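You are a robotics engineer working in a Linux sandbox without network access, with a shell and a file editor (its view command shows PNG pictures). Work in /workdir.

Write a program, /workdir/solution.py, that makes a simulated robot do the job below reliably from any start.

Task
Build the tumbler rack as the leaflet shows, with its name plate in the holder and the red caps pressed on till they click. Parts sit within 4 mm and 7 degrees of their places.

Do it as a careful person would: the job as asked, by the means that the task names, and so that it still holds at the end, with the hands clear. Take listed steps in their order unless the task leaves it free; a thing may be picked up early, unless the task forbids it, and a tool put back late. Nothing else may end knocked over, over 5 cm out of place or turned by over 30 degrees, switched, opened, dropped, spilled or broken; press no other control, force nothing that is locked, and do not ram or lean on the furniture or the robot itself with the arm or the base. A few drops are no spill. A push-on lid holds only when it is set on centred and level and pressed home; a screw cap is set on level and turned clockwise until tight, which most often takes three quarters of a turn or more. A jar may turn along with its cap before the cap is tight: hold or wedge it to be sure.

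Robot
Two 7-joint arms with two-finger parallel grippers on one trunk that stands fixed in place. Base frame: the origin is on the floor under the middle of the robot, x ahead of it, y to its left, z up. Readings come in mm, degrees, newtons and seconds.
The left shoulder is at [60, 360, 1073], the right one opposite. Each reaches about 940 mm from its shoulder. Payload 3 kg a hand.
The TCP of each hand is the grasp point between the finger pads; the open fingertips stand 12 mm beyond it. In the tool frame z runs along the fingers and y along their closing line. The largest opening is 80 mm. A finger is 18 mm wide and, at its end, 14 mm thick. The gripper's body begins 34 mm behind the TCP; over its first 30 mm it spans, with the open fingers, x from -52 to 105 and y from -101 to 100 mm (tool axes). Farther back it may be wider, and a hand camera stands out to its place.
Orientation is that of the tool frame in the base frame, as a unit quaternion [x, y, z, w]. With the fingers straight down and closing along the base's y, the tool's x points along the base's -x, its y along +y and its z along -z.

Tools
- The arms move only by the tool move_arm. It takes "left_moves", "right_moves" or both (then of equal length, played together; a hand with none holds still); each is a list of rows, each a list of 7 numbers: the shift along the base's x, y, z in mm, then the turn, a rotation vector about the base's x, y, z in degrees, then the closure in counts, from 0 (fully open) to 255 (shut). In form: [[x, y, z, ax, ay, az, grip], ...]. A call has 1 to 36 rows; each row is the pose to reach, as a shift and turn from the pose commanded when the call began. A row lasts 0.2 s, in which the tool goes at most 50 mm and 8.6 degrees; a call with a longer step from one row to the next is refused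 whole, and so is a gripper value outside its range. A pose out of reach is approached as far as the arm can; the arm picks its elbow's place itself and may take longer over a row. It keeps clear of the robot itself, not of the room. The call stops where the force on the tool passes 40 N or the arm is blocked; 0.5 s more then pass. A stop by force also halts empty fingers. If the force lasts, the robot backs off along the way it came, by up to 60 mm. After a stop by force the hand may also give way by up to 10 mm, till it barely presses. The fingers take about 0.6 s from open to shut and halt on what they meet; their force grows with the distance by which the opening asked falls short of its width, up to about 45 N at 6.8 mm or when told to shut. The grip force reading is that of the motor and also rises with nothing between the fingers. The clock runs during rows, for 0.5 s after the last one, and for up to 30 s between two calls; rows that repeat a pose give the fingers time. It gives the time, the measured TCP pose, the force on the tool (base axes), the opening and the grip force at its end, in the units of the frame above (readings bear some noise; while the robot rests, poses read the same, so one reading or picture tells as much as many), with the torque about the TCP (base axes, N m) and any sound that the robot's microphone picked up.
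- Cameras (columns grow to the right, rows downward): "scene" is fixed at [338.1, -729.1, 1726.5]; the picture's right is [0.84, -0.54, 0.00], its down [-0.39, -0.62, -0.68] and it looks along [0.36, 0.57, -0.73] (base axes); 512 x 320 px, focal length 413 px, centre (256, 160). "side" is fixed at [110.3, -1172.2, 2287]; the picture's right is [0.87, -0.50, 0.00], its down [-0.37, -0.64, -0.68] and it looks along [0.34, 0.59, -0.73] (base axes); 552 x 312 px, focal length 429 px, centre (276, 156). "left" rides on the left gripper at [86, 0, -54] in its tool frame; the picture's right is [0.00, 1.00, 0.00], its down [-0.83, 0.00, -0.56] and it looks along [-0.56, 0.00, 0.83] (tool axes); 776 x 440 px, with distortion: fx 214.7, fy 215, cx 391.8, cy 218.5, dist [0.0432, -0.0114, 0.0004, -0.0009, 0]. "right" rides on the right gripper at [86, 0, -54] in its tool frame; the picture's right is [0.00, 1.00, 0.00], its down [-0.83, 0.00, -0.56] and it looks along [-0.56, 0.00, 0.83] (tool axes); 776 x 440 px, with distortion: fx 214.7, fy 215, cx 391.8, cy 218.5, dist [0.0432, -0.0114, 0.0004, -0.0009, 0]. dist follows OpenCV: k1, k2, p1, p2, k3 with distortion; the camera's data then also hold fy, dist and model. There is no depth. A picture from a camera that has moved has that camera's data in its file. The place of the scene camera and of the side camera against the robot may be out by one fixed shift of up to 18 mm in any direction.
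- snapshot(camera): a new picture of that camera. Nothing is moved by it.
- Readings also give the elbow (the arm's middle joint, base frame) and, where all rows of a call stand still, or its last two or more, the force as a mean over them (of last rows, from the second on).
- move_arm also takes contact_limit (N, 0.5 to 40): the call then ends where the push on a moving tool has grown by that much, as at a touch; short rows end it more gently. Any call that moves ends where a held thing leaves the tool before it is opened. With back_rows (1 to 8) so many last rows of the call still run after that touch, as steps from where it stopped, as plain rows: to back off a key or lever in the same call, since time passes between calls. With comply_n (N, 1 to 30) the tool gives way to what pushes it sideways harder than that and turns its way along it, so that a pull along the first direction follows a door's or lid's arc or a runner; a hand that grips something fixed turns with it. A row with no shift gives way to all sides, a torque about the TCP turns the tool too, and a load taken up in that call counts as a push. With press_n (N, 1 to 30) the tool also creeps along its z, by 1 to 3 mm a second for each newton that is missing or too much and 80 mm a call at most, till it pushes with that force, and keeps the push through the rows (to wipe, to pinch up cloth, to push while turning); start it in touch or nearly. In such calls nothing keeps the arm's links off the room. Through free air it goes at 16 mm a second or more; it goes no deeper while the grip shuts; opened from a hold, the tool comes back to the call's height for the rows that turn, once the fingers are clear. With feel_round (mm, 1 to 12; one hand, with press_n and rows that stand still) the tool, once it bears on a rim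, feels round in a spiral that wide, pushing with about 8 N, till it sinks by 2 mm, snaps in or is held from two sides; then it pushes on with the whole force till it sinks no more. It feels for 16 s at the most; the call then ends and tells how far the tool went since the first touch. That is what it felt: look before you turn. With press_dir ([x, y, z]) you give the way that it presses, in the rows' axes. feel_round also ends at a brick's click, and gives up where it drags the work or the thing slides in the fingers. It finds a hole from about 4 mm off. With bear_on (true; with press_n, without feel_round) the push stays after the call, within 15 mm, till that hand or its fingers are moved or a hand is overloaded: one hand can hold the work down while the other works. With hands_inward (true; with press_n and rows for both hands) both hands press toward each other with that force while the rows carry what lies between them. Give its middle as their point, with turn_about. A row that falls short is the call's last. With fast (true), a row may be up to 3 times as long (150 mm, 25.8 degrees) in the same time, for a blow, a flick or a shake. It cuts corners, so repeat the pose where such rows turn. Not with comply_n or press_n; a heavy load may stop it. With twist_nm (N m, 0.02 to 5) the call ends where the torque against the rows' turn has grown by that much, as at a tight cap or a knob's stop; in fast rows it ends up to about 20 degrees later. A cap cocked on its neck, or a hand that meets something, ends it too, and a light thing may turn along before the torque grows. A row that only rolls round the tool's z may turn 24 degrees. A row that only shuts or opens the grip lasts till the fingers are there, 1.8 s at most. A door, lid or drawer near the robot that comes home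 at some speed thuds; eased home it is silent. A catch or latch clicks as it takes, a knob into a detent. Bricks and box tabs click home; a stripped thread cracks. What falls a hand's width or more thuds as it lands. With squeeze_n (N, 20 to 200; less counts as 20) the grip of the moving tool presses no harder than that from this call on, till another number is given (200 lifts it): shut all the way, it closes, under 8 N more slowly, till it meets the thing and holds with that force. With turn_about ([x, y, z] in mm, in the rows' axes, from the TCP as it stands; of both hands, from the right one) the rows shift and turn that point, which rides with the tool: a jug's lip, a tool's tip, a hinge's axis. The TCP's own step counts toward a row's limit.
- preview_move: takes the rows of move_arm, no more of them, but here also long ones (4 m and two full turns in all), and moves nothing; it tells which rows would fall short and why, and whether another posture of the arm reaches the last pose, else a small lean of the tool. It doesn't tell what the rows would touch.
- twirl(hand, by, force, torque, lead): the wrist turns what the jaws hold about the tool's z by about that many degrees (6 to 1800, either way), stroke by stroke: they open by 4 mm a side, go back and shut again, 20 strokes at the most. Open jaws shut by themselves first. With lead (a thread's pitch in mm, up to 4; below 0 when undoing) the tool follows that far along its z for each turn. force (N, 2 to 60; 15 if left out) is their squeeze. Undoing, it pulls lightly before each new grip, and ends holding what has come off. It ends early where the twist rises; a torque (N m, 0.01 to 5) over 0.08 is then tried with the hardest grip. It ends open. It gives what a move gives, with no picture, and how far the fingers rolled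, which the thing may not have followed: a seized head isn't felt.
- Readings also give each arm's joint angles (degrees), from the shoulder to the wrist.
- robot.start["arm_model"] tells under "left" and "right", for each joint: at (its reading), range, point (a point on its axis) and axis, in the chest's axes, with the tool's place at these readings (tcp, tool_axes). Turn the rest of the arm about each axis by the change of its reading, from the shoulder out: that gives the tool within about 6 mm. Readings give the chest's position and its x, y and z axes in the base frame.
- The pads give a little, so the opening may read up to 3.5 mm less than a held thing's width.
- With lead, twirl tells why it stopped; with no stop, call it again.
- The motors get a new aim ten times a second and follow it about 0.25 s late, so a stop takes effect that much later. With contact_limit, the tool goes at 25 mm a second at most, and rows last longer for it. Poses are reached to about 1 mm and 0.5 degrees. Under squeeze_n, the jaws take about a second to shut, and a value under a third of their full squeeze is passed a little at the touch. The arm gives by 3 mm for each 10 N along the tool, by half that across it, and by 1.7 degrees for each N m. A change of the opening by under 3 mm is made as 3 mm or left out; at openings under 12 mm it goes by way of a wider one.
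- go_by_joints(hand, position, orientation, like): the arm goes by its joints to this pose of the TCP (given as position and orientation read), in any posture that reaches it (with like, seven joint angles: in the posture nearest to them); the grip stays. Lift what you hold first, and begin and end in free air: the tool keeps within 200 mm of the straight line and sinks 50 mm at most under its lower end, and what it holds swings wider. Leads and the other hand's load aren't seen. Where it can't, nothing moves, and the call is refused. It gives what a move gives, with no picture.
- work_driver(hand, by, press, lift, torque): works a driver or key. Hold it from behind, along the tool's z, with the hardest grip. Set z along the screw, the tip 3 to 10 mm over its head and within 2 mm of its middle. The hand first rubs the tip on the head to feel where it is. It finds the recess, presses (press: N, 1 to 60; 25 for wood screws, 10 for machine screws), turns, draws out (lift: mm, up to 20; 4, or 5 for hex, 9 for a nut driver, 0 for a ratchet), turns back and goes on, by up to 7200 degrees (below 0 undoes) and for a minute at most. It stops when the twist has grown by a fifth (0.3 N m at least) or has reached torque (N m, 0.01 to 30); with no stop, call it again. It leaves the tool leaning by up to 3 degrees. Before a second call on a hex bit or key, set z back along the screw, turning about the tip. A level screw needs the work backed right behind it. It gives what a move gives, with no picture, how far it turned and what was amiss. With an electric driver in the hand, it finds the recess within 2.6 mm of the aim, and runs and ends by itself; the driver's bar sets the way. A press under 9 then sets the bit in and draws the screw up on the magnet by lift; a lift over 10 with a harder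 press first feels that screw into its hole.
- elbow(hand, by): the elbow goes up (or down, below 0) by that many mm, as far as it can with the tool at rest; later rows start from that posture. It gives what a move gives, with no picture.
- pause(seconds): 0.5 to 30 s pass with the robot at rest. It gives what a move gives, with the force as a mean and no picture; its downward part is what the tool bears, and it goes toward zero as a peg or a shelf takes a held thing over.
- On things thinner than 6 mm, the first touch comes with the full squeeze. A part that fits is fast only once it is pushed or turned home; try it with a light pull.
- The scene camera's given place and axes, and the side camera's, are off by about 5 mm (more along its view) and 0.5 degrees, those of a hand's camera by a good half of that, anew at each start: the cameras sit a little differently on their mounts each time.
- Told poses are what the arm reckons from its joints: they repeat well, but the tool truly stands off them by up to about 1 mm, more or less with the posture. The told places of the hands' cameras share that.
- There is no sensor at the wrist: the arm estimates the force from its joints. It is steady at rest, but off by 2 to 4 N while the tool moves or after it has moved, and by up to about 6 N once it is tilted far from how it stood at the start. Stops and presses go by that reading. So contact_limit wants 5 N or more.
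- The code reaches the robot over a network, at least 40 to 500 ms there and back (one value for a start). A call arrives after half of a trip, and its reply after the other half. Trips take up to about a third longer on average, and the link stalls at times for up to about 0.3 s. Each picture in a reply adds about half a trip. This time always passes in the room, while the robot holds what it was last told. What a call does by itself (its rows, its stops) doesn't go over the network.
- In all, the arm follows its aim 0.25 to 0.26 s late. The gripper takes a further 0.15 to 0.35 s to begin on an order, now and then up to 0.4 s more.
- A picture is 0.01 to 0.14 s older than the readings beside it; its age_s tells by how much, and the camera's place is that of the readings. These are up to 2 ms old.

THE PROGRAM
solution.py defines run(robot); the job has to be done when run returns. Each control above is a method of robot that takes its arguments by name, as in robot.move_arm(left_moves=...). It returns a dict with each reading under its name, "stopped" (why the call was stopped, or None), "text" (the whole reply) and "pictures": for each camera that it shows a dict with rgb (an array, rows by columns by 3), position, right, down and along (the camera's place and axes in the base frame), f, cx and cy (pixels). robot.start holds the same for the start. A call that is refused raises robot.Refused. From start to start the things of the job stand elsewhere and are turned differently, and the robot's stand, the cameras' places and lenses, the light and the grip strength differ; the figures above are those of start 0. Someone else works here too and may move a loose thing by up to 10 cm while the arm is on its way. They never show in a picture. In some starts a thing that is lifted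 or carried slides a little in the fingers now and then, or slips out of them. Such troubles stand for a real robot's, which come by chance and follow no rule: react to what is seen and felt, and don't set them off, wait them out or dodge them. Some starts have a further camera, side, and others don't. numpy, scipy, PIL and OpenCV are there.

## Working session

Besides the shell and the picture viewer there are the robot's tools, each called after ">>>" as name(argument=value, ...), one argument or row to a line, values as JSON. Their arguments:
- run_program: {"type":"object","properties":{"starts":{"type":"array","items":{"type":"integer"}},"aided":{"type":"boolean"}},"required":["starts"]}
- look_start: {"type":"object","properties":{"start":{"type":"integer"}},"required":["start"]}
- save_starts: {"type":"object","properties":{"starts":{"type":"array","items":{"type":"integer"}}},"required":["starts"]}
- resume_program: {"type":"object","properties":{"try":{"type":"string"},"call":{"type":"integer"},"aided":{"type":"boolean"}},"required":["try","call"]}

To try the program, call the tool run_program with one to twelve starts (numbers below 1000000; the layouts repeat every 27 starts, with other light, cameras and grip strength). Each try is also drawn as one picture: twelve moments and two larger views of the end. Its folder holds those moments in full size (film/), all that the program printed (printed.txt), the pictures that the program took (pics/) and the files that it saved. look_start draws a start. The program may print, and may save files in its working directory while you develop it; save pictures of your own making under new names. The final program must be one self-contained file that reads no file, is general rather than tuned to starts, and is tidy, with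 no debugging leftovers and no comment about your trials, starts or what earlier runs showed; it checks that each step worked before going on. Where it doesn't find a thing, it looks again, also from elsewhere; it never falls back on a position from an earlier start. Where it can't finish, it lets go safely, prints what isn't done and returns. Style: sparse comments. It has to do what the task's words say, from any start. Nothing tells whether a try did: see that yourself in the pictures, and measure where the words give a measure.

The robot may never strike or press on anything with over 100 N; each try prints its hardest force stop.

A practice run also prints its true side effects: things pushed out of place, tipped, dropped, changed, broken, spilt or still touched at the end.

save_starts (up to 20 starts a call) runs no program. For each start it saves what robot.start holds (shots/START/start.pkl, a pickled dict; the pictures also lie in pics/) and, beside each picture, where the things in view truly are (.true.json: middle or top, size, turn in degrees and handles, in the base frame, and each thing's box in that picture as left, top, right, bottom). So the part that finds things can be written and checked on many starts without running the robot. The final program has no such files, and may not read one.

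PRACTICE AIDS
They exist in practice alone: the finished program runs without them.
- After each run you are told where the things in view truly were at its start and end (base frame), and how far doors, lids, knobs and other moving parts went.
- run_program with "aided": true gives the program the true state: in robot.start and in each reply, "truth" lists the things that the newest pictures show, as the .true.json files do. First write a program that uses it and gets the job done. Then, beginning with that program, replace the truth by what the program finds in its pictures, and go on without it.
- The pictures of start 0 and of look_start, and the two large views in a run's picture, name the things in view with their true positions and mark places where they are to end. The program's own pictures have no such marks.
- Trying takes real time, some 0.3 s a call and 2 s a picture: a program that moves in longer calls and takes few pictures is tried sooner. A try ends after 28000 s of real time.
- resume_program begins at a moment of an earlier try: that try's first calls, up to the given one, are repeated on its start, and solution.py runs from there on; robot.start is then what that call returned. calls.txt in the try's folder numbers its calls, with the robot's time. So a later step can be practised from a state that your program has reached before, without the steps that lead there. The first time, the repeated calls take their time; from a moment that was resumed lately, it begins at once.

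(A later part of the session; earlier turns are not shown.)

```bash
cd /workdir && cat src/50_arms.py src/60_scene.py
```

```text
# ---------------------------------------------------------------- arms

SHOULDER = {hand: np.array([60.0, 360.0 * side, 1073.0]) for hand, side in SIDE.items()}
FULL_STRETCH = 719.3
OPEN = 80.0
GIVE = 0.66  # mm for each newton of a press
WRIST = join(placed(shift(88) @ turn(Y * angle), box(-43, 43, -50, 128, -18, 18)) for angle in (0, 45, 90, 135))


def wrist_of(hand, tool):
    axis = tool[:3, 2]
    behind = tool[:3, 3] - 207 * axis
    toward = SHOULDER[hand] - behind
    return behind + 88 * unit(toward - axis * (toward @ axis))


def spare_reach(hand, tool):
    return FULL_STRETCH - norm(wrist_of(hand, tool) - SHOULDER[hand])


def elbow_of(hand, wrist):
    span = SHOULDER[hand] - wrist
    return wrist + 0.55 * span + Z * np.sqrt(max(0.0, 393 ** 2 - (0.55 * norm(span)) ** 2))


def wrist_angles(hand, tool):
    """Estimates of the forearm's twist and of the tool's roll, each from the middle of its range."""
    forearm = unit(tool[:3, 3] - 207 * tool[:3, 2] + 90 * Z - elbow_of(hand, wrist_of(hand, tool)))
    toward, under = -forearm @ tool[:3, :3], unit(forearm * forearm[2] - Z)
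    twist = np.arccos(np.clip(tool[:3, 2] @ under / max(norm(toward[:2]), 1e-6), -1, 1))
    return np.degrees(twist), wrap(SIDE[hand] * np.degrees(np.arctan2(toward[1], toward[0])) + 45)


def arm_boxes(hand, tool):
    """Rough boxes round the wrist and the forearm."""
    wrist, behind = wrist_of(hand, tool), tool[:3, 3] - 207 * tool[:3, 2]
    boxes = []
    for a, b, half in ((behind, wrist, 46), (wrist, elbow_of(hand, wrist), 50)):
        along = unit(b - a)
        across = unit(np.cross(along, Z + 1e-3))
        boxes.append([(a + b) / 2, along, across, np.cross(along, across), [norm(b - a) / 2 + 35, half + 20, half]])
    return np.array(boxes)


def wrist_boxes(hand, tool, last_joint=None):
    """The forearm's end, which stands out to one side; the last joint's angle is estimated unless given."""
    x, y, _ = apply(inv(tool), wrist_of(hand, tool))
    return placed(tool @ upright(0, 0, -207, np.degrees(np.arctan2(y, x)) if last_joint is None else -last_joint), WRIST)


def lean_and_heading(hand, tool):
    """Splits a tool's turn; the heading is counted the way round that the wrist can go."""
    lean = unit(np.cross(-Z, tool[:3, 2])) * np.degrees(np.arccos(np.clip(-tool[2, 2], -1, 1)))
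    out = tool[:3, 3] - SHOULDER[hand]
    easy = np.degrees(np.arctan2(out[1], out[0])) - 45 * SIDE[hand]
    about = easy + SIDE[hand] * wrist_angles(hand, tool)[1]
    return np.r_[lean, about + wrap(yaw_of(turn(-lean) @ tool) + 180 - about)]


def way(hand, poses, stride=45.0, twist=8.0):
    """Evenly spaced poses along the legs between the given ones, without the first."""
    steps = []
    for a, b in zip(poses, poses[1:]):
        start, end = (np.r_[pose[:3, 3], lean_and_heading(hand, pose)] for pose in (a, b))
        change = end - start
        count = int(max(norm(change[:3]) / stride, (norm(change[3:6]) + abs(change[6])) / twist)) + 1
        for k in range(1, count + 1):
            at = start + change * k / count
            steps.append(shift(*at[:3]) @ turn(at[3:6]) @ tool_at((0, 0, 0), at[6]))
    return steps


def halting(hand, poses, stride=45.0):
    """Like way, with a halt at each pose so that no corner is cut."""
    legs = [way(hand, leg, stride) for leg in zip(poses, poses[1:]) if not close_to(*leg, 0.5, 0.5)]
    return [pose for leg in legs for pose in leg + leg[-1:]]


class Arms:
    def __init__(self, robot):
        self.robot, self.reading = robot, robot.start
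        self.aim = {hand: self.tool(hand) for hand in HANDS}
        self.opening = {hand: OPEN for hand in HANDS}
        self.clicked = False
        self.sunk = dict.fromkeys(HANDS, 0.0)  # how far a press has left the robot's aim below the tool

    def tool(self, hand):
        pose = shift(*self.reading[hand + "_position"])
        pose[:3, :3] = Rotation.from_quat(self.reading[hand + "_orientation"]).as_matrix()
        return pose

    def gap(self, hand):
        return self.reading[hand + "_finger_gap"]

    def force(self, hand):
        return np.array(self.reading[hand + "_force"])

    def boxes(self, hand):
        return join([placed(self.tool(hand), hand_boxes(self.gap(hand))), arm_boxes(hand, self.tool(hand))])

    def rows(self, hand, poses):
        counts = int(round(255 * (1 - self.opening[hand] / OPEN)))
        rows, spin = [], np.zeros(3)
        for pose in poses:
            step = step_between(self.aim[hand], pose)
            spin = min(step[3:], step[3:] - 360 * unit(step[3:]), key=lambda same, last=spin: norm(same - last))
            rows.append([*map(float, step[:3]), *map(float, spin), counts])
        return rows

    def call(self, control, **arguments):
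        try:
            self.reading = getattr(self.robot, control)(**arguments)
        except self.robot.Refused as refusal:
            raise Setback(f"a move was refused ({refusal})") from refusal
        self.clicked |= bool(re.search("heard:.*(snap|click)", self.reading["text"]))

    def play(self, poses, **options):
        """Runs the poses given for each hand; returns why it stopped early, or None."""
        length = max(len(p) for p in poses.values())
        poses = {hand: p + p[-1:] * (length - len(p)) for hand, p in poses.items()}
        size = 36 if all(close_to(self.aim[hand], pose, np.inf, 160) for hand, p in poses.items() for pose in p) else 20
        for first in range(0, length, size):
            batch = {hand: p[first:first + size] for hand, p in poses.items()}
            self.call("move_arm", **{hand + "_moves": self.rows(hand, p) for hand, p in batch.items()}, **options)
            stopped = self.reading["stopped"]
            LOG.move(self, batch, options)  # DEV
            for hand, p in batch.items():
                lag = step_between(p[-1], self.tool(hand))
                lost = stopped or norm(lag[:3]) > 2.5 or norm(lag[3:]) > 1.2
                self.aim[hand] = moved(p[-1], lag * (1.0 if lost else 0.3))
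                self.sunk[hand] += GIVE * options.get("press_n", 0)
            if stopped:
                return stopped
        return None

    def move(self, hand, *poses, stride=45.0, **options):
        return self.play({hand: way(hand, [self.aim[hand], *poses], stride)}, **options)

    def move_exactly(self, hand, *poses, **options):
        """Moves on from where the tool is read to be, which takes out its standing lag."""
        self.aim[hand] = self.tool(hand)
        return self.move(hand, *poses, **options)

    def withdraw(self, hand, step):
        sunk, self.sunk[hand] = self.sunk[hand], 0.0
        return self.move_exactly(hand, moved(self.tool(hand), step + sunk * Z), stride=45 if sunk else 20)

    def move_both(self, poses):
        return self.play({hand: way(hand, [self.aim[hand], *p]) for hand, p in poses.items()})

    def nudge(self, hand, step, **options):
        return self.move(hand, moved(self.aim[hand], np.asarray(step, float)), **options)

    def grip(self, hand, opening):
        self.opening[hand] = float(np.clip(opening, 0, OPEN))
        self.play({hand: [self.aim[hand]]})

    def unwind(self, hand):
        """Brings a twisted arm back to its easy posture; the tool ends where it is."""
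        if abs(np.array(self.reading[hand + "_joint angles"])[[2, 4]]).max() > 55:
            with contextlib.suppress(Setback):
                self.call("go_by_joints", hand=hand, position=self.reading[hand + "_position"],
                          orientation=self.reading[hand + "_orientation"], like=[0, -5, 0, 135, 0, 50, 0])
            self.aim[hand] = self.tool(hand)
            LOG('  unwound', hand, self.reading[hand + "_joint angles"])  # DEV

    def can_follow(self, hand, poses):
        steps = way(hand, [self.aim[hand], *poses], 250, 40)
        try:
            text = self.robot.preview_move(**{hand + "_moves": self.rows(hand, steps)})["text"]
        except self.robot.Refused as refusal:
            LOG('  refused', refusal)  # DEV
            return False
        if "short" in text: LOG('  preview', len(steps), text[:600])  # DEV
        return "short" not in text


# ---------------------------------------------------------------- what is where

class Part:
    def __init__(self, shape, pose):
        self.shape, self.pose, self.tries = shape, pose, 0

    @property
    def boxes(self):
        return placed(self.pose, self.shape.boxes)

    @property
    def middle(self):
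        return apply(self.pose, self.shape.middle)


class Seat(Part):
    """A part's place in the floor's frame; depth is the way from its first touch to home."""

    def __init__(self, shape, depth, x, y, z, yaw=0.0):
        super().__init__(shape, upright(x, y, z, yaw))
        self.depth, self.filled = depth, False

    def misfit(self, pose):
        return norm(apply(pose, self.shape.middle) - self.middle) + np.radians(tilt_of(pose)) * self.shape.high[0] / 2

    def holds(self, pose):
        """Whether a part so posed is at least partly in this seat."""
        off = pose[:3, 3] - self.pose[:3, 3]
        return norm(off[:2]) < 8 and -4 < off[2] < self.depth and tilt_of(pose) < 20


def lies_over(points, pose, shape):
    return (abs(apply(inv(pose), points)[..., :2]) < shape.high[:2]).all(-1)


def rack_seats():
    foot = FLOOR_TOP - TENON
    return ([Seat(PLATE, TENON, -142, 0, foot, 90)]
            + [Seat(POST, TENON, x, y, foot) for x, y in square(POST_PITCH)]
            + [Seat(WALL, 80, x, y, FLOOR_TOP, 90 * bool(x)) for x, y in fourfold([(POST_PITCH, 0)])]
            + [Seat(LOWER, 79, x, 0, FLOOR_TOP, 90) for x in (-NOTCH, NOTCH)]
            + [Seat(UPPER, 79, 0, y, FLOOR_TOP) for y in (-NOTCH, NOTCH)]
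            + [Seat(CAP, PEG_TOP - POST_TOP, x, y, foot + POST_TOP) for x, y in square(POST_PITCH)])


# What stands on the mats, in a mat's frame, and the furniture, from the table's front right corner.
PANEL_SLOTS = [shift(0, 31 * (k - 3.5), MAT_TOP) for k in range(8)]
PLATE_SLOT = upright(-90, 0, MAT_TOP, 90)
COMBS = join(box(x - 9, x + 9, -117, 117, 0, 28) for x in (-74, 74))
NESTS = join([box(77, 103, y - 13, y + 13, 0, 26.5) for y in (-93, -31, 31, 93)] + [box(-98, -82, -26, 26, 0, 22)])
TABLE_TOP = box(0, 800, 0, 1250, -60, 0)
FURNITURE = join([box(275, 600, -200, 23, 0, 86), box(330, 560, -200, -60, 0, 180), box(368, 520, 1010, 1250, 0, 50),
                  box(40, 285, 1108, 1250, 0, 60), placed(shift(x=412) @ turn(Y * 30), box(0, 10, 280, 800, 0, 330))])
LAUNDRY = {"red": box(290, 590, -330, -25, 0, 150), "green": join([box(60, 270, 1005, 1108, 0, 4), FURNITURE[3:4]])}


class Scene:
    def __init__(self, arms):
        self.arms = arms
        self.mounts = dict.fromkeys(HANDS, MOUNT)
        self.seats, self.loose, self.mats = rack_seats(), [], {}
        self.floor = self.corner = None
        self.panel_lost = False  # it might be standing on top of the rack
        self.rack_missed = 0  # in how many pictures in a row

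    @property
    def ground(self):
        return join([placed(self.corner, TABLE_TOP)] + [placed(mat, MAT.boxes) for mat in self.mats.values()])

    @property
    def fixtures(self):
        return join(map(placed, (self.mats["left"], self.mats["right"], self.corner), (COMBS, NESTS, FURNITURE)))

    def look(self, hand):
        picture = self.arms.robot.snapshot(camera=hand)["pictures"][hand]
        tool = self.arms.tool(hand)
        fingers = placed(tool, grown(hand_boxes(self.arms.gap(hand) + 4)[:10], 2))
        view = View(picture, tool @ self.mounts[hand], join([fingers, self.arms.boxes(OTHER[hand])]))
        view.hand, view.tool = hand, tool
        LOG.view(view, self)  # DEV
        return view

    def level(self, points):
        on_mat = sum(lies_over(points, mat, MAT) for mat in self.mats.values())
        return TABLE + np.maximum(FLOOR_TOP * lies_over(points, self.floor, FLOOR), MAT_TOP * on_mat)

    def is_safe(self, point):
        """Whether a part lying there is well on the table and within reach."""
        return (apply(inv(self.corner), point)[:2] > 35).all() and point[0] < 920

    def rack(self):
        """The floor with the parts that sit on it."""
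        parts = [seat for seat in self.seats if seat.filled]
        return Shape("rack", "tan", [FLOOR.edges, HOLDER.edges] + [placed_edges(p.pose, p.shape.edges) for p in parts],
                     [FLOOR.boxes] + [p.boxes for p in parts])

    def rack_boxes(self):
        return placed(self.floor, join([FLOOR.boxes] + [seat.boxes for seat in self.seats if seat.filled]))

    def work_place(self):
        """Where the floor is best built on: squared up, as near as it is borne, and between the mats."""
        pose = upright(0, 0, self.floor[2, 3], 90 * round(yaw_of(self.floor) / 90))
        outline = apply(pose, corners(FLOOR.boxes))
        right = apply(self.mats["right"], corners(MAT.boxes))[:, 1].max() - outline[:, 1].min() + 14
        left = apply(self.mats["left"], corners(MAT.boxes))[:, 1].min() - outline[:, 1].max() - 14
        x = self.corner[0, 3] + 12 - min(apply(pose, seat.middle)[0] for seat in self.seats)
        return shift(min(x, self.floor[0, 3]), np.clip(0, right, left) if right < left else (right + left) / 2) @ pose

    def parts(self, without=None):
        seated = [Part(s.shape, self.floor @ s.pose) for s in self.seats if s.filled and s is not without]
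        return [Part(FLOOR, self.floor)] + seated + [part for part in self.loose if part is not without]

    def screens(self, without=None):
        return join([self.fixtures] + [part.boxes for part in self.parts(without)])

    def obstacles(self):
        if self.corner is None:
            return NO_BOXES
        return join([self.ground, self.screens()] + [placed(self.floor, box(-150, 150, -150, 150, 0, 195))] * self.panel_lost)

    def open_seats(self, shape):
        return [seat for seat in self.seats if seat.shape is shape and not seat.filled]

    def plate_slots(self):
        return self.mats["right"] @ PLATE_SLOT, self.floor @ self.seats[0].pose

    def at_hand(self, shape):
        return [part for part in self.loose if part.shape is shape]

    def missing(self, shape):
        return len(self.open_seats(shape)) - len(self.at_hand(shape))

    def map_table(self, views):
        """Finds the floor, the mats and the table's corner, and sets the cameras right by the floor."""
        fits = [(view, find_floor(view)) for view in views]
        fits = [(view, fit.pose) for view, fit in fits if fit.score > 0.68 and fit.count > 300]
        if any(sum(view.hand == hand for view, _ in fits) < 2 for hand in HANDS):
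            raise Setback("the rack floor is not found")
        fits = [(view, pose @ turn(Z * 90 * round(wrap(yaw_of(fits[0][1]) - yaw_of(pose)) / 90))) for view, pose in fits]
        sides = [turn(Z * yaw) for yaw in (0, 90, 180, 270)]
        scores = [sum(Fit(HOLDER, pose @ side, [view], (0.5, 0.5, 0.5, 0.1, 0.1, 0.1), reaches=(2,)).score ** 2
                      for view, pose in fits) for side in sides]
        LOG('holder', np.array(scores))  # DEV
        side = sides[int(np.argmax(scores))]
        self.mounts, self.floor, misfit = calibrate([(v.hand, v.tool, inv(v.camera) @ pose @ side) for v, pose in fits])
        if misfit > 6 or max(scores) < 1.3 * sorted(scores)[-2]:
            raise Setback("the pictures of the rack floor do not agree")
        for view in views:
            view.camera = view.tool @ self.mounts[view.hand]
        for hand, side in SIDE.items():
            fit = find_mat(views, sorted((0, 640 * side)), placed(self.floor, FLOOR.boxes))
            LOG('mat', fit.pose, fit.score)  # DEV
            if fit.score < 0.3:
                raise Setback(f"the {hand} mat is not found")
            self.mats[hand] = fit.pose
        self.corner = shift(*find_table_corner(views, self.mats["right"][1, 3] - [400, 140]), TABLE)

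    def follow_mats(self, views):
        """Notes where a mat and the parts on it now lie if it has been pushed."""
        screens = join(part.boxes for part in self.parts())
        for hand, mat in self.mats.items():
            known = Fit(MAT, mat, views, (1, 1, 0.1, 0.01, 0.01, 0.3), screens, (2,))
            found = find_mat(views, mat[1, 3] + [-260, 260], screens)
            LOG('  mat', hand, known.score, known.count, found.score, step_between(mat, found.pose))  # DEV
            if min(known.count, found.count) > 150 and found.score > known.score + 0.1 and close_to(found.pose, mat, 120, 20):
                self.mats[hand] = found.pose
                for part in self.loose:
                    if lies_over(part.middle, mat, MAT):
                        part.pose = found.pose @ inv(mat) @ part.pose

    def clashes(self, shape, pose, slack):
        """The known parts that the shape would run into; on the rack, panels of different kinds may interlock."""
        return [part for part in self.parts() if clearance(placed(pose, shape.boxes), part.boxes) < -slack
                and (part in self.loose or part.shape is shape or not (shape in PANELS and part.shape in PANELS))]

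    def has_room(self, shape, pose, slack):
        """Whether the shape could be there, given that loose parts of other shapes may have been pushed aside."""
        return (clearance(placed(pose, shape.boxes), self.ground) > -slack
                and all(part in self.loose and part.shape is not shape for part in self.clashes(shape, pose, slack)))

    def accept(self, shape, fit, views, least=0.5):
        """Notes a fitted part as loose or as sitting in a seat, if the fit is to be believed."""
        part = Part(shape, right_way_up(fit.pose, views) if shape is CAP else fit.pose)
        if shape is PLATE and not any(close_to(part.pose, slot, 6, 5) for slot in self.plate_slots()):
            name = lettering(part.pose, views, self.screens())
            part.pose = part.pose @ PLATE.swung(Y * 180 * (name < 0))
            least = 0.68 if abs(name) > 0.015 else np.inf
        seats = [seat for seat in self.open_seats(shape) if seat.holds(inv(self.floor) @ part.pose)]
        clashes = self.clashes(shape, fit.pose, 4)
        plain = fit.score + coloured(shape, fit.pose, views, self.screens()) > 1.55 and fit.count > 120
        room = self.has_room(shape, fit.pose, 8) if plain else self.has_room(shape, fit.pose, 4) and not clashes
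        good = fit.score > least and fit.count > 30 and is_there(shape, fit, views, self.screens()) and bool(seats or room)
        LOG('  found' if good else '  not', shape.name, part.pose, fit.score, fit.count, coloured(shape, fit.pose, views, self.screens()), len(seats), [p.shape.name for p in clashes])  # DEV
        if good and seats and shape is not CAP and seats[0].misfit(inv(self.floor) @ part.pose) < 3:
            seats[0].filled = True
        elif good:
            later = STEPS[STEPS.index(shape) + 1:]
            self.loose = [other for other in self.loose if other not in clashes or other.shape not in later] + [part]
        return good

    def find_in_stands(self, views):
        """Looks for the panels in their comb, and for the plate in its stand and in its holder."""
        def nearest(pose):
            return sorted(views, key=lambda view: norm(view.eye - pose[:3, 3]))[:3]

        slots, near = [self.mats["left"] @ slot for slot in PANEL_SLOTS], nearest(self.mats["left"])
        for slot in slots:
            others = join(placed(other, WALL.boxes) for other in slots if other is not slot)
            shape = max(PANELS, key=lambda s: coloured(s, slot, near, others))
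            if self.missing(shape) > 0 and not self.clashes(shape, slot, 1):
                fit = polished(shape, lambda pose: Fit(shape, pose, near, (4, 3, 1, 1, 0.5, 2), others, (3, 2)), [slot], (0, 1))
                if abs((inv(slot) @ fit.pose)[1, 3]) < 5:
                    self.accept(shape, fit, near, 0.38)
        stand, holder = self.plate_slots()
        if self.missing(PLATE) > 0:
            guesses = [stand @ shift(y=y) for y in (-3, 0, 3)]
            self.accept(PLATE, fit_loose(PLATE, guesses, nearest(stand), self.screens(), self.level), nearest(stand))
        if self.missing(PLATE) > 0:
            self.accept(PLATE, fit_seated(PLATE, holder, nearest(holder), self.screens()), nearest(holder), 0.7)

    def evidence(self, shape, view):
        """Per pixel: a vote on a further part of this shape, and the distance up to which it holds."""
        screens = self.screens()
        if shape is PLATE:
            furniture = grown(placed(self.corner, join([FURNITURE, LAUNDRY["green"]])), 8)
            image = white_evidence(view, self.ground[:1], join([self.ground[1:], screens]), furniture)
        else:
            laundry = placed(self.corner, LAUNDRY.get(shape.colour, NO_BOXES))
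            image = colour_evidence(view, shape.colour, join([laundry] + [p.boxes for p in self.parts() if p.shape is shape]))
        if shape in (POST, PLATE):
            grid, bare = grid_seen(view, self.floor)
            image[view.shows(placed(self.floor, grown(FLOOR.boxes, 1))) & ~grid & ((image > 0) | (shape is POST))] = 0
            image[bare] = -1
        return np.dstack([cv2.GaussianBlur(np.float32(image), (0, 0), 1.2), view.distances(join([view.screens, screens])) + 6])

    def find_scattered(self, shape, views, around, radius):
        space = apply(self.corner, lattice((0, 0, 0), (470, 1120, 170 if shape in PANELS else 130), 5.0).reshape(-1, 3))
        space = space[norm(space[:, :2] - around[:2]) < radius]
        space = space[~inside(space, grown(placed(self.corner, FURNITURE), [8, 8, 50]))]
        while self.missing(shape) > 0:
            screens = self.screens()
            images = [self.evidence(shape, view) for view in views]
            poses = [pose for group in likely_poses(shape, views, images, space, self.level)
                     for pose in [p for p in group if self.has_room(shape, p, 10 + shape.size[2] / 2)
                                  and coloured(shape, p, views, screens) > 0.4][:2]]
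            fits = [best_fit(Fit(shape, guess, views, (4, 4, 4, 4, 4, 8), screens, (4, 2))
                             for guess in variants(shape, pose, self.level)) for pose in poses]
            fits = sorted((fit for fit in fits if fit.count > 30 and self.has_room(shape, fit.pose, 8)), key=lambda fit: -fit.score)
            finals = (best_fit(fit_loose(shape, [end], views, screens, self.level) for end in either_end(shape, fit.pose))
                      for fit in fits[:3])
            if not any(self.accept(shape, fit, views) for fit in finals):
                return

    def forget_absent(self, views):
        for part in list(self.loose):
            screens = self.screens(part)
            seen = sum(view.sees(apply(part.pose, part.shape.skin), screens)[1].mean() for view in views)
            if seen > 0.5 and coloured(part.shape, part.pose, views, screens) < 0.25:
                LOG('  forget', part.shape.name, part.pose)  # DEV
                self.loose.remove(part)

    def register(self, view, point, screens=NO_BOXES):
        """The floor's pose as this picture has it, most exact near the point."""
        rack = self.rack()
        screens = join([screens] + [part.boxes for part in self.loose])

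        def fit_from(pose):
            return Fit(rack, pose, [view], (3, 3, 1.5, 0.2, 0.2, 1), screens, frame=shift(*point))

        fit = fit_from(self.floor)
        if fit.count < 25:
            LOG('  register blind')  # DEV
            return self.floor
        enough = plain = 0.62
        if fit.score < plain:
            enough = np.clip(1.55 * np.median([fit_from(shift(*off) @ self.floor).score for off in circle(14, 5)]), 0.42, plain)
            fit = best_fit([fit] + [fit_from(shift(*off) @ self.floor) for off in circle(2, 4)])
        if len(self.open_seats(WALL)) > 2:
            fit = on_right_bars(fit_from, fit)
        if fit.score < plain:
            found = find_floor(view, rack, yaw_of(self.floor)).pose
            found = polished(rack, fit_from, [fit.pose, upright(*found[:2, 3], TABLE, yaw_of(found))], (0, 1, 5))
            if fit.score < enough or found.score > fit.score + 0.08 and found.count > 200:
                fit, enough = found, max(enough, 0.52)
        LOG('  register', view.hand, fit.score, enough, fit.count, step_between(self.floor, fit.pose))  # DEV
        self.rack_missed = self.rack_missed + 1 if fit.score < enough else 0
        if self.rack_missed:
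            raise Setback("the rack is not seen")
        at = apply(inv(fit.pose), point)
        self.floor = upright(*point[:2], TABLE, yaw_of(fit.pose)) @ shift(*-at[:2])
        return fit.pose

    def align(self, view, point, screens=NO_BOXES):
        """Sets a picture's camera right by the rack."""
        seen = self.register(view, point, screens)
        view.camera = self.floor @ inv(seen) @ view.camera
        return view

    def confirm(self, view, part):
        """Measures a loose part anew, or forgets it if it is no longer there."""
        screens = self.screens(part)
        lean = 0.7 if norm(step_between(part.pose, rested(part.shape, part.pose, self.level))) < 4 else 2

        def fit_from(pose):
            return Fit(part.shape, pose, [view], (2.5, 2.5, 1, lean, lean, 4), screens, frame=shift(*part.middle))

        fit = best_fit(fit_from(shift(*off) @ part.pose) for off in [(0, 0), *circle(3, 4)])
        LOG('  confirm', part.shape.name, fit.score, fit.count, coloured(part.shape, fit.pose, [view], screens), step_between(part.pose, fit.pose))  # DEV
        if not is_there(part.shape, fit, [view], screens):
            self.loose.remove(part)
            raise Setback(f"the {part.shape.name} is no longer where it was")
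        part.pose = fit.pose

    def inspect(self, views, seat):
        """The part as it sits at a seat, and by how much it is out of place; None if there is none."""
        def fit_from(pose):
            return Fit(shape, pose, views, (1, 1, 3, 2, 2, 2), screens, (4, 2), pose)

        shape, screens, home = seat.shape, self.screens(seat), self.floor @ seat.pose
        seated = fit_seated(shape, home, views, screens)
        fit = polished(shape, fit_from, [raised(home, z) for z in np.arange(0, seat.depth + 5, 5)], (2, 3, 4))
        LOG('  seated', seated.score, 'free', fit.score, step_between(home, fit.pose))  # DEV
        fit = seated if seated.score > fit.score - 0.12 else fit
        off = step_between(home @ shift(*shape.middle), fit.pose @ shift(*shape.middle))  # DEV
        LOG('  inspect', shape.name, fit.score, fit.count, coloured(shape, fit.pose, views, screens), off)  # DEV
        if is_there(shape, fit, views, screens):
            return Part(shape, fit.pose), seat.misfit(inv(self.floor) @ fit.pose)
        return None, np.inf
```

```bash
cd /workdir && cat src/70_plan.py
```

```text
# ---------------------------------------------------------------- planning

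Grasp = collections.namedtuple("Grasp", "pose width opening cost")  # pose: the tool in the part's frame
Plan = collections.namedtuple("Plan", "hand part grasp seat target next_grasp", defaults=[None] * 3)
STAND_OFF = 55


def skimming(point, heading, pitch):
    """A tool pose above the point, with the lowest corner of its fingertips at that height."""
    return raised(tool_at(point, heading, pitch), 15.3 * np.cos(np.radians(abs(pitch) - 36.2)))


def post_grasps():
    holds = ((82, 0, 22, 0), (82, 0, 12, 1), (91, 0, 9, 3), (80, 5, 16, 2), (78, 11, 10, 4),
             (58, 4, 16, 3), (58, 11, 10, 4), (30, 4, 16, 4), (34, 11, 10, 5))  # height, set back, play, cost
    skews = ((0, 28, 0), (45, 39.6, 3), (25, 37.2, 6), (65, 37.2, 6))  # heading, width, cost
    for side, pitch in itertools.product(range(0, 360, 90), [*range(-70, 71, 10), *wrap(np.arange(90, 271, 20))]):
        for (z, back, play, cost), (skew, width, extra) in itertools.product(holds, skews):
            yield Grasp(tool_at((0, 0, z), side + skew, pitch) @ shift(z=-back), width, width + play,
                        cost + extra + min(abs(pitch), 90) / 30 + (pitch < 0))
        if abs(pitch) > 80:
            yield Grasp(tool_at((0, 0, 4), side, pitch) @ shift(z=-3), 16, 30, 10)


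def cap_grasps():
    for heading, pitch, (rise, opening) in itertools.product(
            range(0, 360, 15), (0, 10, 20, 28, 38, -20, -30, -35, -40, -45, -52), ((1.5, 52), (1.5, 42), (3.2, 44))):
        cost = abs(pitch) / 15 + (pitch < 0) + rise / 2 + (opening < 50)
        yield Grasp(CAP.swung(X * 180) @ skimming((0, 0, rise), heading, pitch), 34, opening, cost + 4)
        for back in (0, 3.5, 6.5) if abs(pitch) > 25 and opening > 42 else (0,):
            yield Grasp(turn(Z * heading) @ skimming((-back * np.sign(pitch), 0, rise), 0, pitch), 34, opening, cost + back ** 2 / 16)
    for heading, back in itertools.product(range(0, 360, 15), (3, 8)):
        for pitch in (-120, -90, -60, 60, 90, 120):
            yield Grasp(tool_at((0, 0, 6), heading, pitch) @ shift(z=-back), 34, 46, 4 + back / 4)
        for roll in (-90, 90):
            yield Grasp(tool_at(CAP.middle, heading, 90) @ upright(0, 0, -back - 5, roll), 15, 25, 5 + back / 4)


def span_grasps(shape, spots, heading, pitches):
    """Grasps of a flat part from edge to edge, for when it lies on a face."""
    width = shape.size[0 if heading else 2]
    depths = [(0, 0.6 - shape.high[1], 2), (0, -7, 1), (0, -13, 0)]  # skew, depth of the fingertips, cost
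    depths += [(skew * side, depth, cost) for side in (-1, 1)
               for skew, depth, cost in ((5, -4, 3), (10, -7, 3), (10, -14, 1), (16, -11, 4), (16, -18, 2))]
    for face, (x, z), about, pitch, (skew, depth, cost) in itertools.product((-90, 90), spots, (0, 180), pitches, depths):
        frame = shift(x, 0, z) @ turn(X * face) @ turn(Z * (heading + about)) @ turn(X * skew)
        yield Grasp(frame @ skimming((0, 0, depth), 0, pitch), width, width + 8, 3 + cost + abs(pitch) / 20 + abs(x) / 18)


def plate_grasps():
    for (heading, width), pitch in itertools.product(((0, 5), (90, 60), (180, 5), (270, 60)), range(-60, 61, 10)):
        yield Grasp(tool_at((0, 0, 42), heading, pitch), width, width + 16, abs(pitch) / 12 + width / 30)
    for heading, pitch in itertools.product((0, 180), range(0, 360, 20)):
        yield Grasp(tool_at(PLATE.middle, heading, pitch) @ shift(z=-23), 5, 17, 5)
    yield from span_grasps(PLATE, ((0, 25), (-16, 25), (16, 25)), 0, (0, -20, 20, -35, 35))
    yield from span_grasps(PLATE, ((0, 11), (0, 25), (0, 35)), 90, (0, -20, 20, -35, 35, -45, 45))


def panel_grasps(shape):
    width, top = shape.size[1:]
    for x, heading, pitch in itertools.product((0, -18, 18, -60, 60), (0, 180), range(-40, 41, 10)):
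        yield Grasp(tool_at((x, 0, top - 10 + abs(pitch) / 10), heading, pitch), width, 16, abs(pitch) / 12 + abs(x) / 25)
    for point, heading, pitch in itertools.product(face_band(104, 3, top - 3, 26), (0, 180), range(0, 360, 22)):
        yield Grasp(tool_at(point, heading, pitch), width, 16, 5 + abs(point[0]) / 40)
    yield from span_grasps(shape, [(x, top / 2) for x in (0, -18, 18, -58, 58, -77, 77, -96, 96)], 0, (0, -20, 20, -35, 35))


@functools.cache
def grasps(shape):
    """The ways to hold a shape, best first."""
    found = panel_grasps(shape) if shape in PANELS else {POST: post_grasps, CAP: cap_grasps, PLATE: plate_grasps}[shape]()
    palm = hand_boxes(OPEN)[8:]
    return sorted((g for g in found if clearance(placed(g.pose, palm), shape.boxes, 3) > 2), key=lambda g: g.cost)


def from_above(grasp):
    return grasp.pose[2, 2] < -0.15


def ways_round(shape):
    return [turn(Z * yaw) for yaw in range(0, 360, shape.period or 15)]


def way_out(tool):
    """The direction in which open fingers best leave what lies between them."""
    closing = tool[:3, 1]
    return unit(Z - closing * closing[2]) if abs(closing[2]) < 0.7 and tool[2, 2] < -0.1 else -tool[:3, 2]


def swept(tool, gap, direction):
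    return join(placed(moved(tool, direction * by), hand_boxes(gap)) for by in (0, 12, 30, STAND_OFF))


def strain(hand, tool):
    """What a tool pose costs the arm; infinite where it is out of reach."""
    reach = spare_reach(hand, tool)
    if reach < 5 or tool[2, 2] > 0.2 or reach > 400:
        return np.inf
    twist, roll = wrist_angles(hand, tool)
    return 25 / (reach + 3) + 25 / (164 - abs(roll)) + (twist / 90) ** 4 if abs(roll) < 156 and twist < 120 else np.inf


def fingertip_at(point, heading, lean):
    """A tool pose whose shut fingertips touch the point from above."""
    tool = moved(tool_at(point, heading), np.r_[0, 0, 0, lean])
    return tool @ shift(*np.clip(20 * tool[2, :3], -1, 1) * (9, 12, 12.3))


def route(hand, start, goal, body, things, laden):
    """Rows that lead over the things to a goal; a load is kept low, if need be by a way round."""
    def over(vias):
        poses = np.array([start] + way(hand, [start, *vias, goal], 9, 2.6))
        lowest = np.full(len(poses), min(start[2, 3], goal[2, 3])) if low else poses[:, 2, 3].copy()
        poses[:, 2, 3], heights = 0, lowest.copy()
        boxes = np.array([placed(pose, body) for pose in poses])
        blocked = np.arange(len(poses))
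        while len(blocked) and heights.max() < 1100:
            lifted = boxes[blocked]
            lifted[:, :, 0, 2] += heights[blocked, None]
            blocked = blocked[clearances(join(lifted), things, margin).reshape(len(blocked), -1).min(1) < margin]
            heights[blocked] += 8
        heights[[0, -1]] = np.maximum(heights[[0, -1]], (start[2, 3], goal[2, 3]))
        apart = abs(np.subtract.outer(*[np.arange(len(poses))] * 2))
        poses[:, 2, 3] = (heights - 15 * np.maximum(apart - 3, 0)).max(1)
        strained = vias and max(strain(hand, pose) for pose in poses) == np.inf
        return np.inf if strained else (poses[:, 2, 3] - lowest + 40).sum(), list(poses)

    stride, margin = (28, 14) if laden else (45, 22)
    low = laden and max(start[2, 2], goal[2, 2]) < -0.6
    if close_to(start, goal, 15, 8):
        return way(hand, [start, goal])
    halfway = way(hand, [start, goal], 5, 2)
    halfway = halfway[len(halfway) // 2]
    detours = [[moved(halfway, np.r_[x - halfway[0, 3], y, 0])] for x in (640, 720, 800) for y in (-90, 0, 90)]
    poses = min(map(over, [[], *detours] if low else [[]]), key=lambda option: option[0])[1]
    rows = poses[:1]
    for pose, following in zip(poses[1:], poses[2:]):
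        if not close_to(rows[-1], following, stride, 8):
            rows.append(pose)
    return halting(hand, [start, poses[0]], stride) + rows[1:] + poses[-1:] * 2 + way(hand, [poses[-1], goal], stride)


def cheapest(branches, limit=np.inf):
    """The cheapest plan, with its cost, in a tree whose forks are iterators of (added cost, branch)."""
    order = itertools.count()
    queue = [(0.0, next(order), branches)]
    while queue:
        cost, _, branch = heapq.heappop(queue)
        if isinstance(branch, Plan):
            return cost, branch
        for extra, further in branch:
            if cost + extra < limit:
                heapq.heappush(queue, (cost + extra, next(order), further))
    return np.inf, None


class Planner:
    """Finds how to get a part to a seat: straight, by way of the table, or by way of the other hand."""

    def __init__(self, scene, shape, shunned):
        self.scene, self.shape, self.shunned = scene, shape, shunned
        self.solid, self.things = join([scene.ground, scene.rack_boxes()]), join([scene.ground, scene.screens()])
        self.others = functools.cache(lambda part: join([scene.fixtures] + [p.boxes for p in scene.loose if p is not part]))
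        self.free_seats, self.spots, self.takers, self.pushers = map(
            functools.cache, (self.find_seats, self.find_spots, self.find_takers, self.find_pushers))

    def effort(self, hand, tool):
        return strain(hand, tool) + 8 * sum(close_to(tool, pose, 10, 14) for pose in self.shunned[hand])

    def crowding(self, boxes, part):
        if clearance(boxes, self.solid, 2) < 0.3:
            return np.inf
        room = clearance(boxes, self.others(part), 12)
        return (12 - room) ** 2 / 30 if room > 0.5 else np.inf

    def cramp(self, hand, *tools):
        """The cost of bringing the forearm near to things."""
        room = clearance(join(wrist_boxes(hand, tool) for tool in tools), self.things, 28)
        return 28 - room if room > 4 else np.inf

    def picks(self, parts, then):
        def reach(plan):
            tool = plan.part.pose @ plan.grasp.pose
            yield self.effort(plan.hand, tool), room(plan, tool)

        def room(plan, tool):
            boxes = join([swept(tool, plan.grasp.opening, way_out(tool)), swept(tool, plan.grasp.width, Z)])
            yield self.crowding(boxes, plan.part) + self.cramp(plan.hand, tool), then(plan)

        for part, hand, grasp in itertools.product(parts, HANDS, grasps(self.shape)):
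            yield grasp.cost, reach(Plan(hand, part, grasp))

    def hardship(self, parts):
        """The cost of just taking up the easiest of the parts."""
        return cheapest(self.picks(parts, lambda plan: [(0, plan)]))[0]

    def openings(self):
        """The first moves; parts that have fallen on the rack or on other parts come before the rest."""
        scene, parts = self.scene, self.scene.at_hand(self.shape)
        rack = placed(scene.floor, box(-140, 140, -140, 140, 0, 200))
        fallen = [part for part in parts if clearance(part.boxes, join(
            [rack] + [placed(shift(z=25), other.boxes) for other in scene.loose if other is not part])) < -1]
        return [(0, self.moves(fallen)), (200, self.moves([part for part in parts if part not in fallen]))]

    def moves(self, parts):
        """To take one of the parts, or to shove one that lies or leans badly."""
        lying = [part for part in parts if self.shape is CAP or abs(part.pose[2, 2]) < 0.8]
        hardship = self.hardship(parts)
        shove = cheapest(self.shoves(lying), hardship - 3)[1] if hardship > 9 else None
        yield 0, shove or self.picks(parts, self.onward)
        yield 40, self.rightings([part for part in parts if part.shape.period == 180 and abs(part.pose[2, 2]) > 0.6])
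        yield 100, self.shoves(lying if hardship < np.inf else [])

    def onward(self, plan):
        yield 0, self.to_seats(plan)
        yield 5, self.to_spots(plan)
        yield 12, self.to_other_hand(plan)

    def to_place(self, plan, seat, pose):
        def room(target):
            tool = target @ plan.grasp.pose
            boxes = join([placed(tool, finger_boxes(plan.grasp.width)), swept(tool, plan.grasp.width + 14, Z)])
            yield self.crowding(boxes, plan.part) + self.cramp(plan.hand, tool), plan._replace(seat=seat, target=target)

        for target in pose @ ways_round(self.shape) if from_above(plan.grasp) else ():
            swing = abs(wrap(yaw_of(target @ inv(plan.part.pose))))
            yield self.effort(plan.hand, target @ plan.grasp.pose) + swing / 200, room(target)

    def to_seats(self, plan):
        for rank, seat in enumerate(self.free_seats(plan.part)):
            yield 7 * rank ** 0.5, self.to_place(plan, seat, self.scene.floor @ seat.pose)

    def to_spots(self, plan):
        for cost, spot in self.spots(plan.part):
            yield cost, self.to_place(plan, None, spot)

    def find_seats(self, part):
        """The open seats that no other loose part lies across, the farthest first."""
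        floor, home = self.scene.floor, SHOULDER["left" if self.shape in PANELS else "right"]
        seats = [seat for seat in self.scene.open_seats(self.shape)
                 if clearance(placed(floor, grown(seat.boxes, seat.depth * Z)), self.others(part)) > -1]
        return sorted(seats, key=lambda seat: -norm(apply(floor, seat.middle) - home))

    def find_spots(self, part):
        """Free places to stand a part on, each with the cost of taking it on from there."""
        scene, shape = self.scene, self.shape
        spots = []
        for x, y in [(0, 0), *itertools.product((-112, -75, -40, 10), (-290, -240, -195, 190, 240))]:
            middle = scene.floor[:3, 3] + (x, y, 0)
            levels = scene.level(middle + CORNERS * 22)
            for yaw in {POST: (0, 30, 60), CAP: (0,)}.get(shape, ()):
                spot = upright(*middle[:2], levels[0], yaw_of(scene.floor) + yaw)
                if not np.ptp(levels) and clearance(placed(spot, grown(shape.boxes, [22, 22, -1])), scene.screens()) > 0:
                    near_edge = (x < -50) * shape.size[2] / 15
                    spots.append((cheapest(self.picks([Part(shape, spot)], self.to_seats), 25)[0] + near_edge, spot))
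        return spots

    def find_takers(self, hand, part):
        """The grasps with which a hand may take a part over, each with the cost of going on with it."""
        takers = [(grasp.cost + cheapest(self.to_seats(Plan(hand, part, grasp)))[0], grasp)
                  for grasp in itertools.islice(filter(from_above, grasps(self.shape)), 100)]
        return sorted((taker for taker in takers if taker[0] < np.inf), key=lambda taker: taker[0])

    def to_other_hand(self, plan):
        def room(grasp):
            return swept(grasp.pose, min(grasp.width + 20, OPEN), -grasp.pose[:3, 2])

        giver = room(plan.grasp)
        takers = (taker for taker in self.takers(OTHER[plan.hand], plan.part) if clearance(giver, room(taker[1]), 9) > 8)
        for cost, grasp in itertools.islice(takers, 4):
            yield cost, self.meetings(plan._replace(next_grasp=grasp))

    def find_pushers(self, part):
        """The ways to set shut fingertips on a part, best first."""
        length = 28 * X if self.shape is CAP else part.pose[:3, self.shape.size.argmax()] * self.shape.size.max()
        leans = [-pitch * turn(Z * toward)[:3, 1] for pitch in (15, 24, 31, 38, 48) for toward in (-70, -30, 0, 30, 70)] + [0 * Y]
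        pushers = []
        for share in (0, -0.25, 0.25):
            above = part.middle + share * length + 300 * Z
            point = above - Z * free_sight(above, -Z[None], part.boxes)
            for hand, heading, lean in itertools.product(HANDS, range(0, 360, 15), leans):
                tool = fingertip_at(point, heading, lean)
                cost = self.effort(hand, tool) + 4 * abs(share) + norm(lean) / 20
                if cost < np.inf and self.crowding(swept(tool, 0, Z), part) < np.inf:
                    pushers.append((cost, hand, tool))
        return sorted(pushers, key=lambda pusher: pusher[0])

    def push(self, hand, part, tool, step):
        """The plan, if there is room for it, that draws a part along under shut fingertips."""
        tools = [moved(tool, by) for by in np.linspace(0, step, int(norm(step) / 12) + 2)]
        if strain(hand, tools[-1]) < np.inf:
            boxes = join(placed(tool, hand_boxes(0)) for tool in tools)
            yield (self.crowding(boxes, part) + self.cramp(hand, *tools) / 3,
                   Plan(hand, part, Grasp(inv(part.pose) @ tool, 0, 0, 0), target=moved(part.pose, step)))

    def rightings(self, parts):
        """Plans that draw the top edge of a flat part away from what it leans on."""
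        size = self.shape.size
        for part, share, hand, heading, lean, aside in itertools.product(
                parts, (0, -0.1, 0.1, -0.3, 0.3), HANDS, range(0, 360, 90), range(-45, 46, 15), (2, 4, 6)):
            face = part.pose[:3, 1] * np.copysign(1, part.pose[2, 1])
            away = unit(face * (1, 1, 0))
            top = apply(part.pose, self.shape.middle + size * (share, *np.copysign(0.5, part.pose[2, 1:3])))
            tool = fingertip_at(top + aside * away, yaw_of(part.pose) + heading, lean * away)
            if self.scene.is_safe(part.middle + away * size[2]) and self.crowding(swept(tool, 0, Z), part) < np.inf:
                yield (self.effort(hand, tool) + 8 * abs(share) + abs(lean) / 20 + aside / 2,
                       self.push(hand, part, tool, away * size[2] * (face[2] + 0.25)))

    def shoves(self, parts):
        """Plans that drag a part under the fingertips to where it can be taken."""
        def slide(part, step):
            up = upmost_axis(part.pose)
            steps = np.linspace(0, step, int(norm(step) / 12) + 2)
            underside = corners(part.boxes)[:, 2].max() - abs(up @ part.pose[:3, :3]) @ self.shape.size - TABLE
            climbs = np.clip(steps @ up / -up[2], 0, MAT_TOP * (underside > MAT_TOP + 1))[:, None] * Z
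            things = join([self.solid, self.others(part)])
            path = join(placed(moved(part.pose, by), self.shape.boxes) for by in steps + climbs)
            if (clearances(things, path, 0) > clearances(things, part.boxes, 0) - 1.5).all():
                for cost, hand, tool in self.pushers(part)[:1]:
                    yield cost, prospects(part, step, cost)

        def prospects(part, step, least):
            target = moved(part.pose, step)
            flat = rested(self.shape, target, self.scene.level)
            after = Part(self.shape, flat if clearance(placed(flat, self.shape.boxes), self.solid) > -2 else target)
            cost, plan = cheapest((cost, self.push(hand, part, tool, step)) for cost, hand, tool in self.pushers(part)[:150])
            if plan:
                yield cost - least, ease(plan, after)

        def ease(plan, after):
            scene = copy.copy(self.scene)
            scene.loose = [part for part in scene.loose if part is not plan.part]
            yield min(Planner(scene, self.shape, self.shunned).hardship([after]) / 3, 10 + abs(after.middle[0] - 680) / 10), plan

        for part, heading, distance in itertools.product(parts, range(0, 360, 15), (20, 35, 60, 100, 150, 200)):
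            step = turn(Z * heading)[:3, 0] * distance
            if self.scene.is_safe(part.middle + step):
                yield distance / (12 if self.shape is CAP else 50), slide(part, step)

    def meetings(self, plan):
        """Poses in the air at which both hands can hold the part, each coming from its own side."""
        def room(target):
            limbs = [join([placed(target @ pose, hand_boxes(OPEN)[8:]), arm_boxes(hand, target @ pose)]) for hand, pose in holds.items()]
            if clearance(*limbs) > 5 and clearance(join(limbs + [placed(target, self.shape.boxes)]), things) > 25:
                yield 0, plan._replace(target=target)

        holds = {plan.hand: plan.grasp.pose, OTHER[plan.hand]: plan.next_grasp.pose}
        things = self.scene.screens(plan.part)
        square_on = shift(*-self.shape.middle)
        between = apply(holds["left"], -207 * Z) - apply(holds["right"], -207 * Z)
        square_on = turn(Rotation.align_vectors([Y], [between])[0].as_rotvec(degrees=True)) @ square_on
        y = self.scene.floor[1, 3] - (0 if self.shape in PANELS else 200)
        for z, yaw, roll in itertools.product((950, 1030), (0, -30, 30), range(0, 360, 20)):
            target = upright(680, y, z, yaw) @ turn(Y * roll) @ square_on
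            yield sum(self.effort(hand, target @ pose) + 1 + (target @ pose)[2, 2] for hand, pose in holds.items()) / 3, room(target)
```

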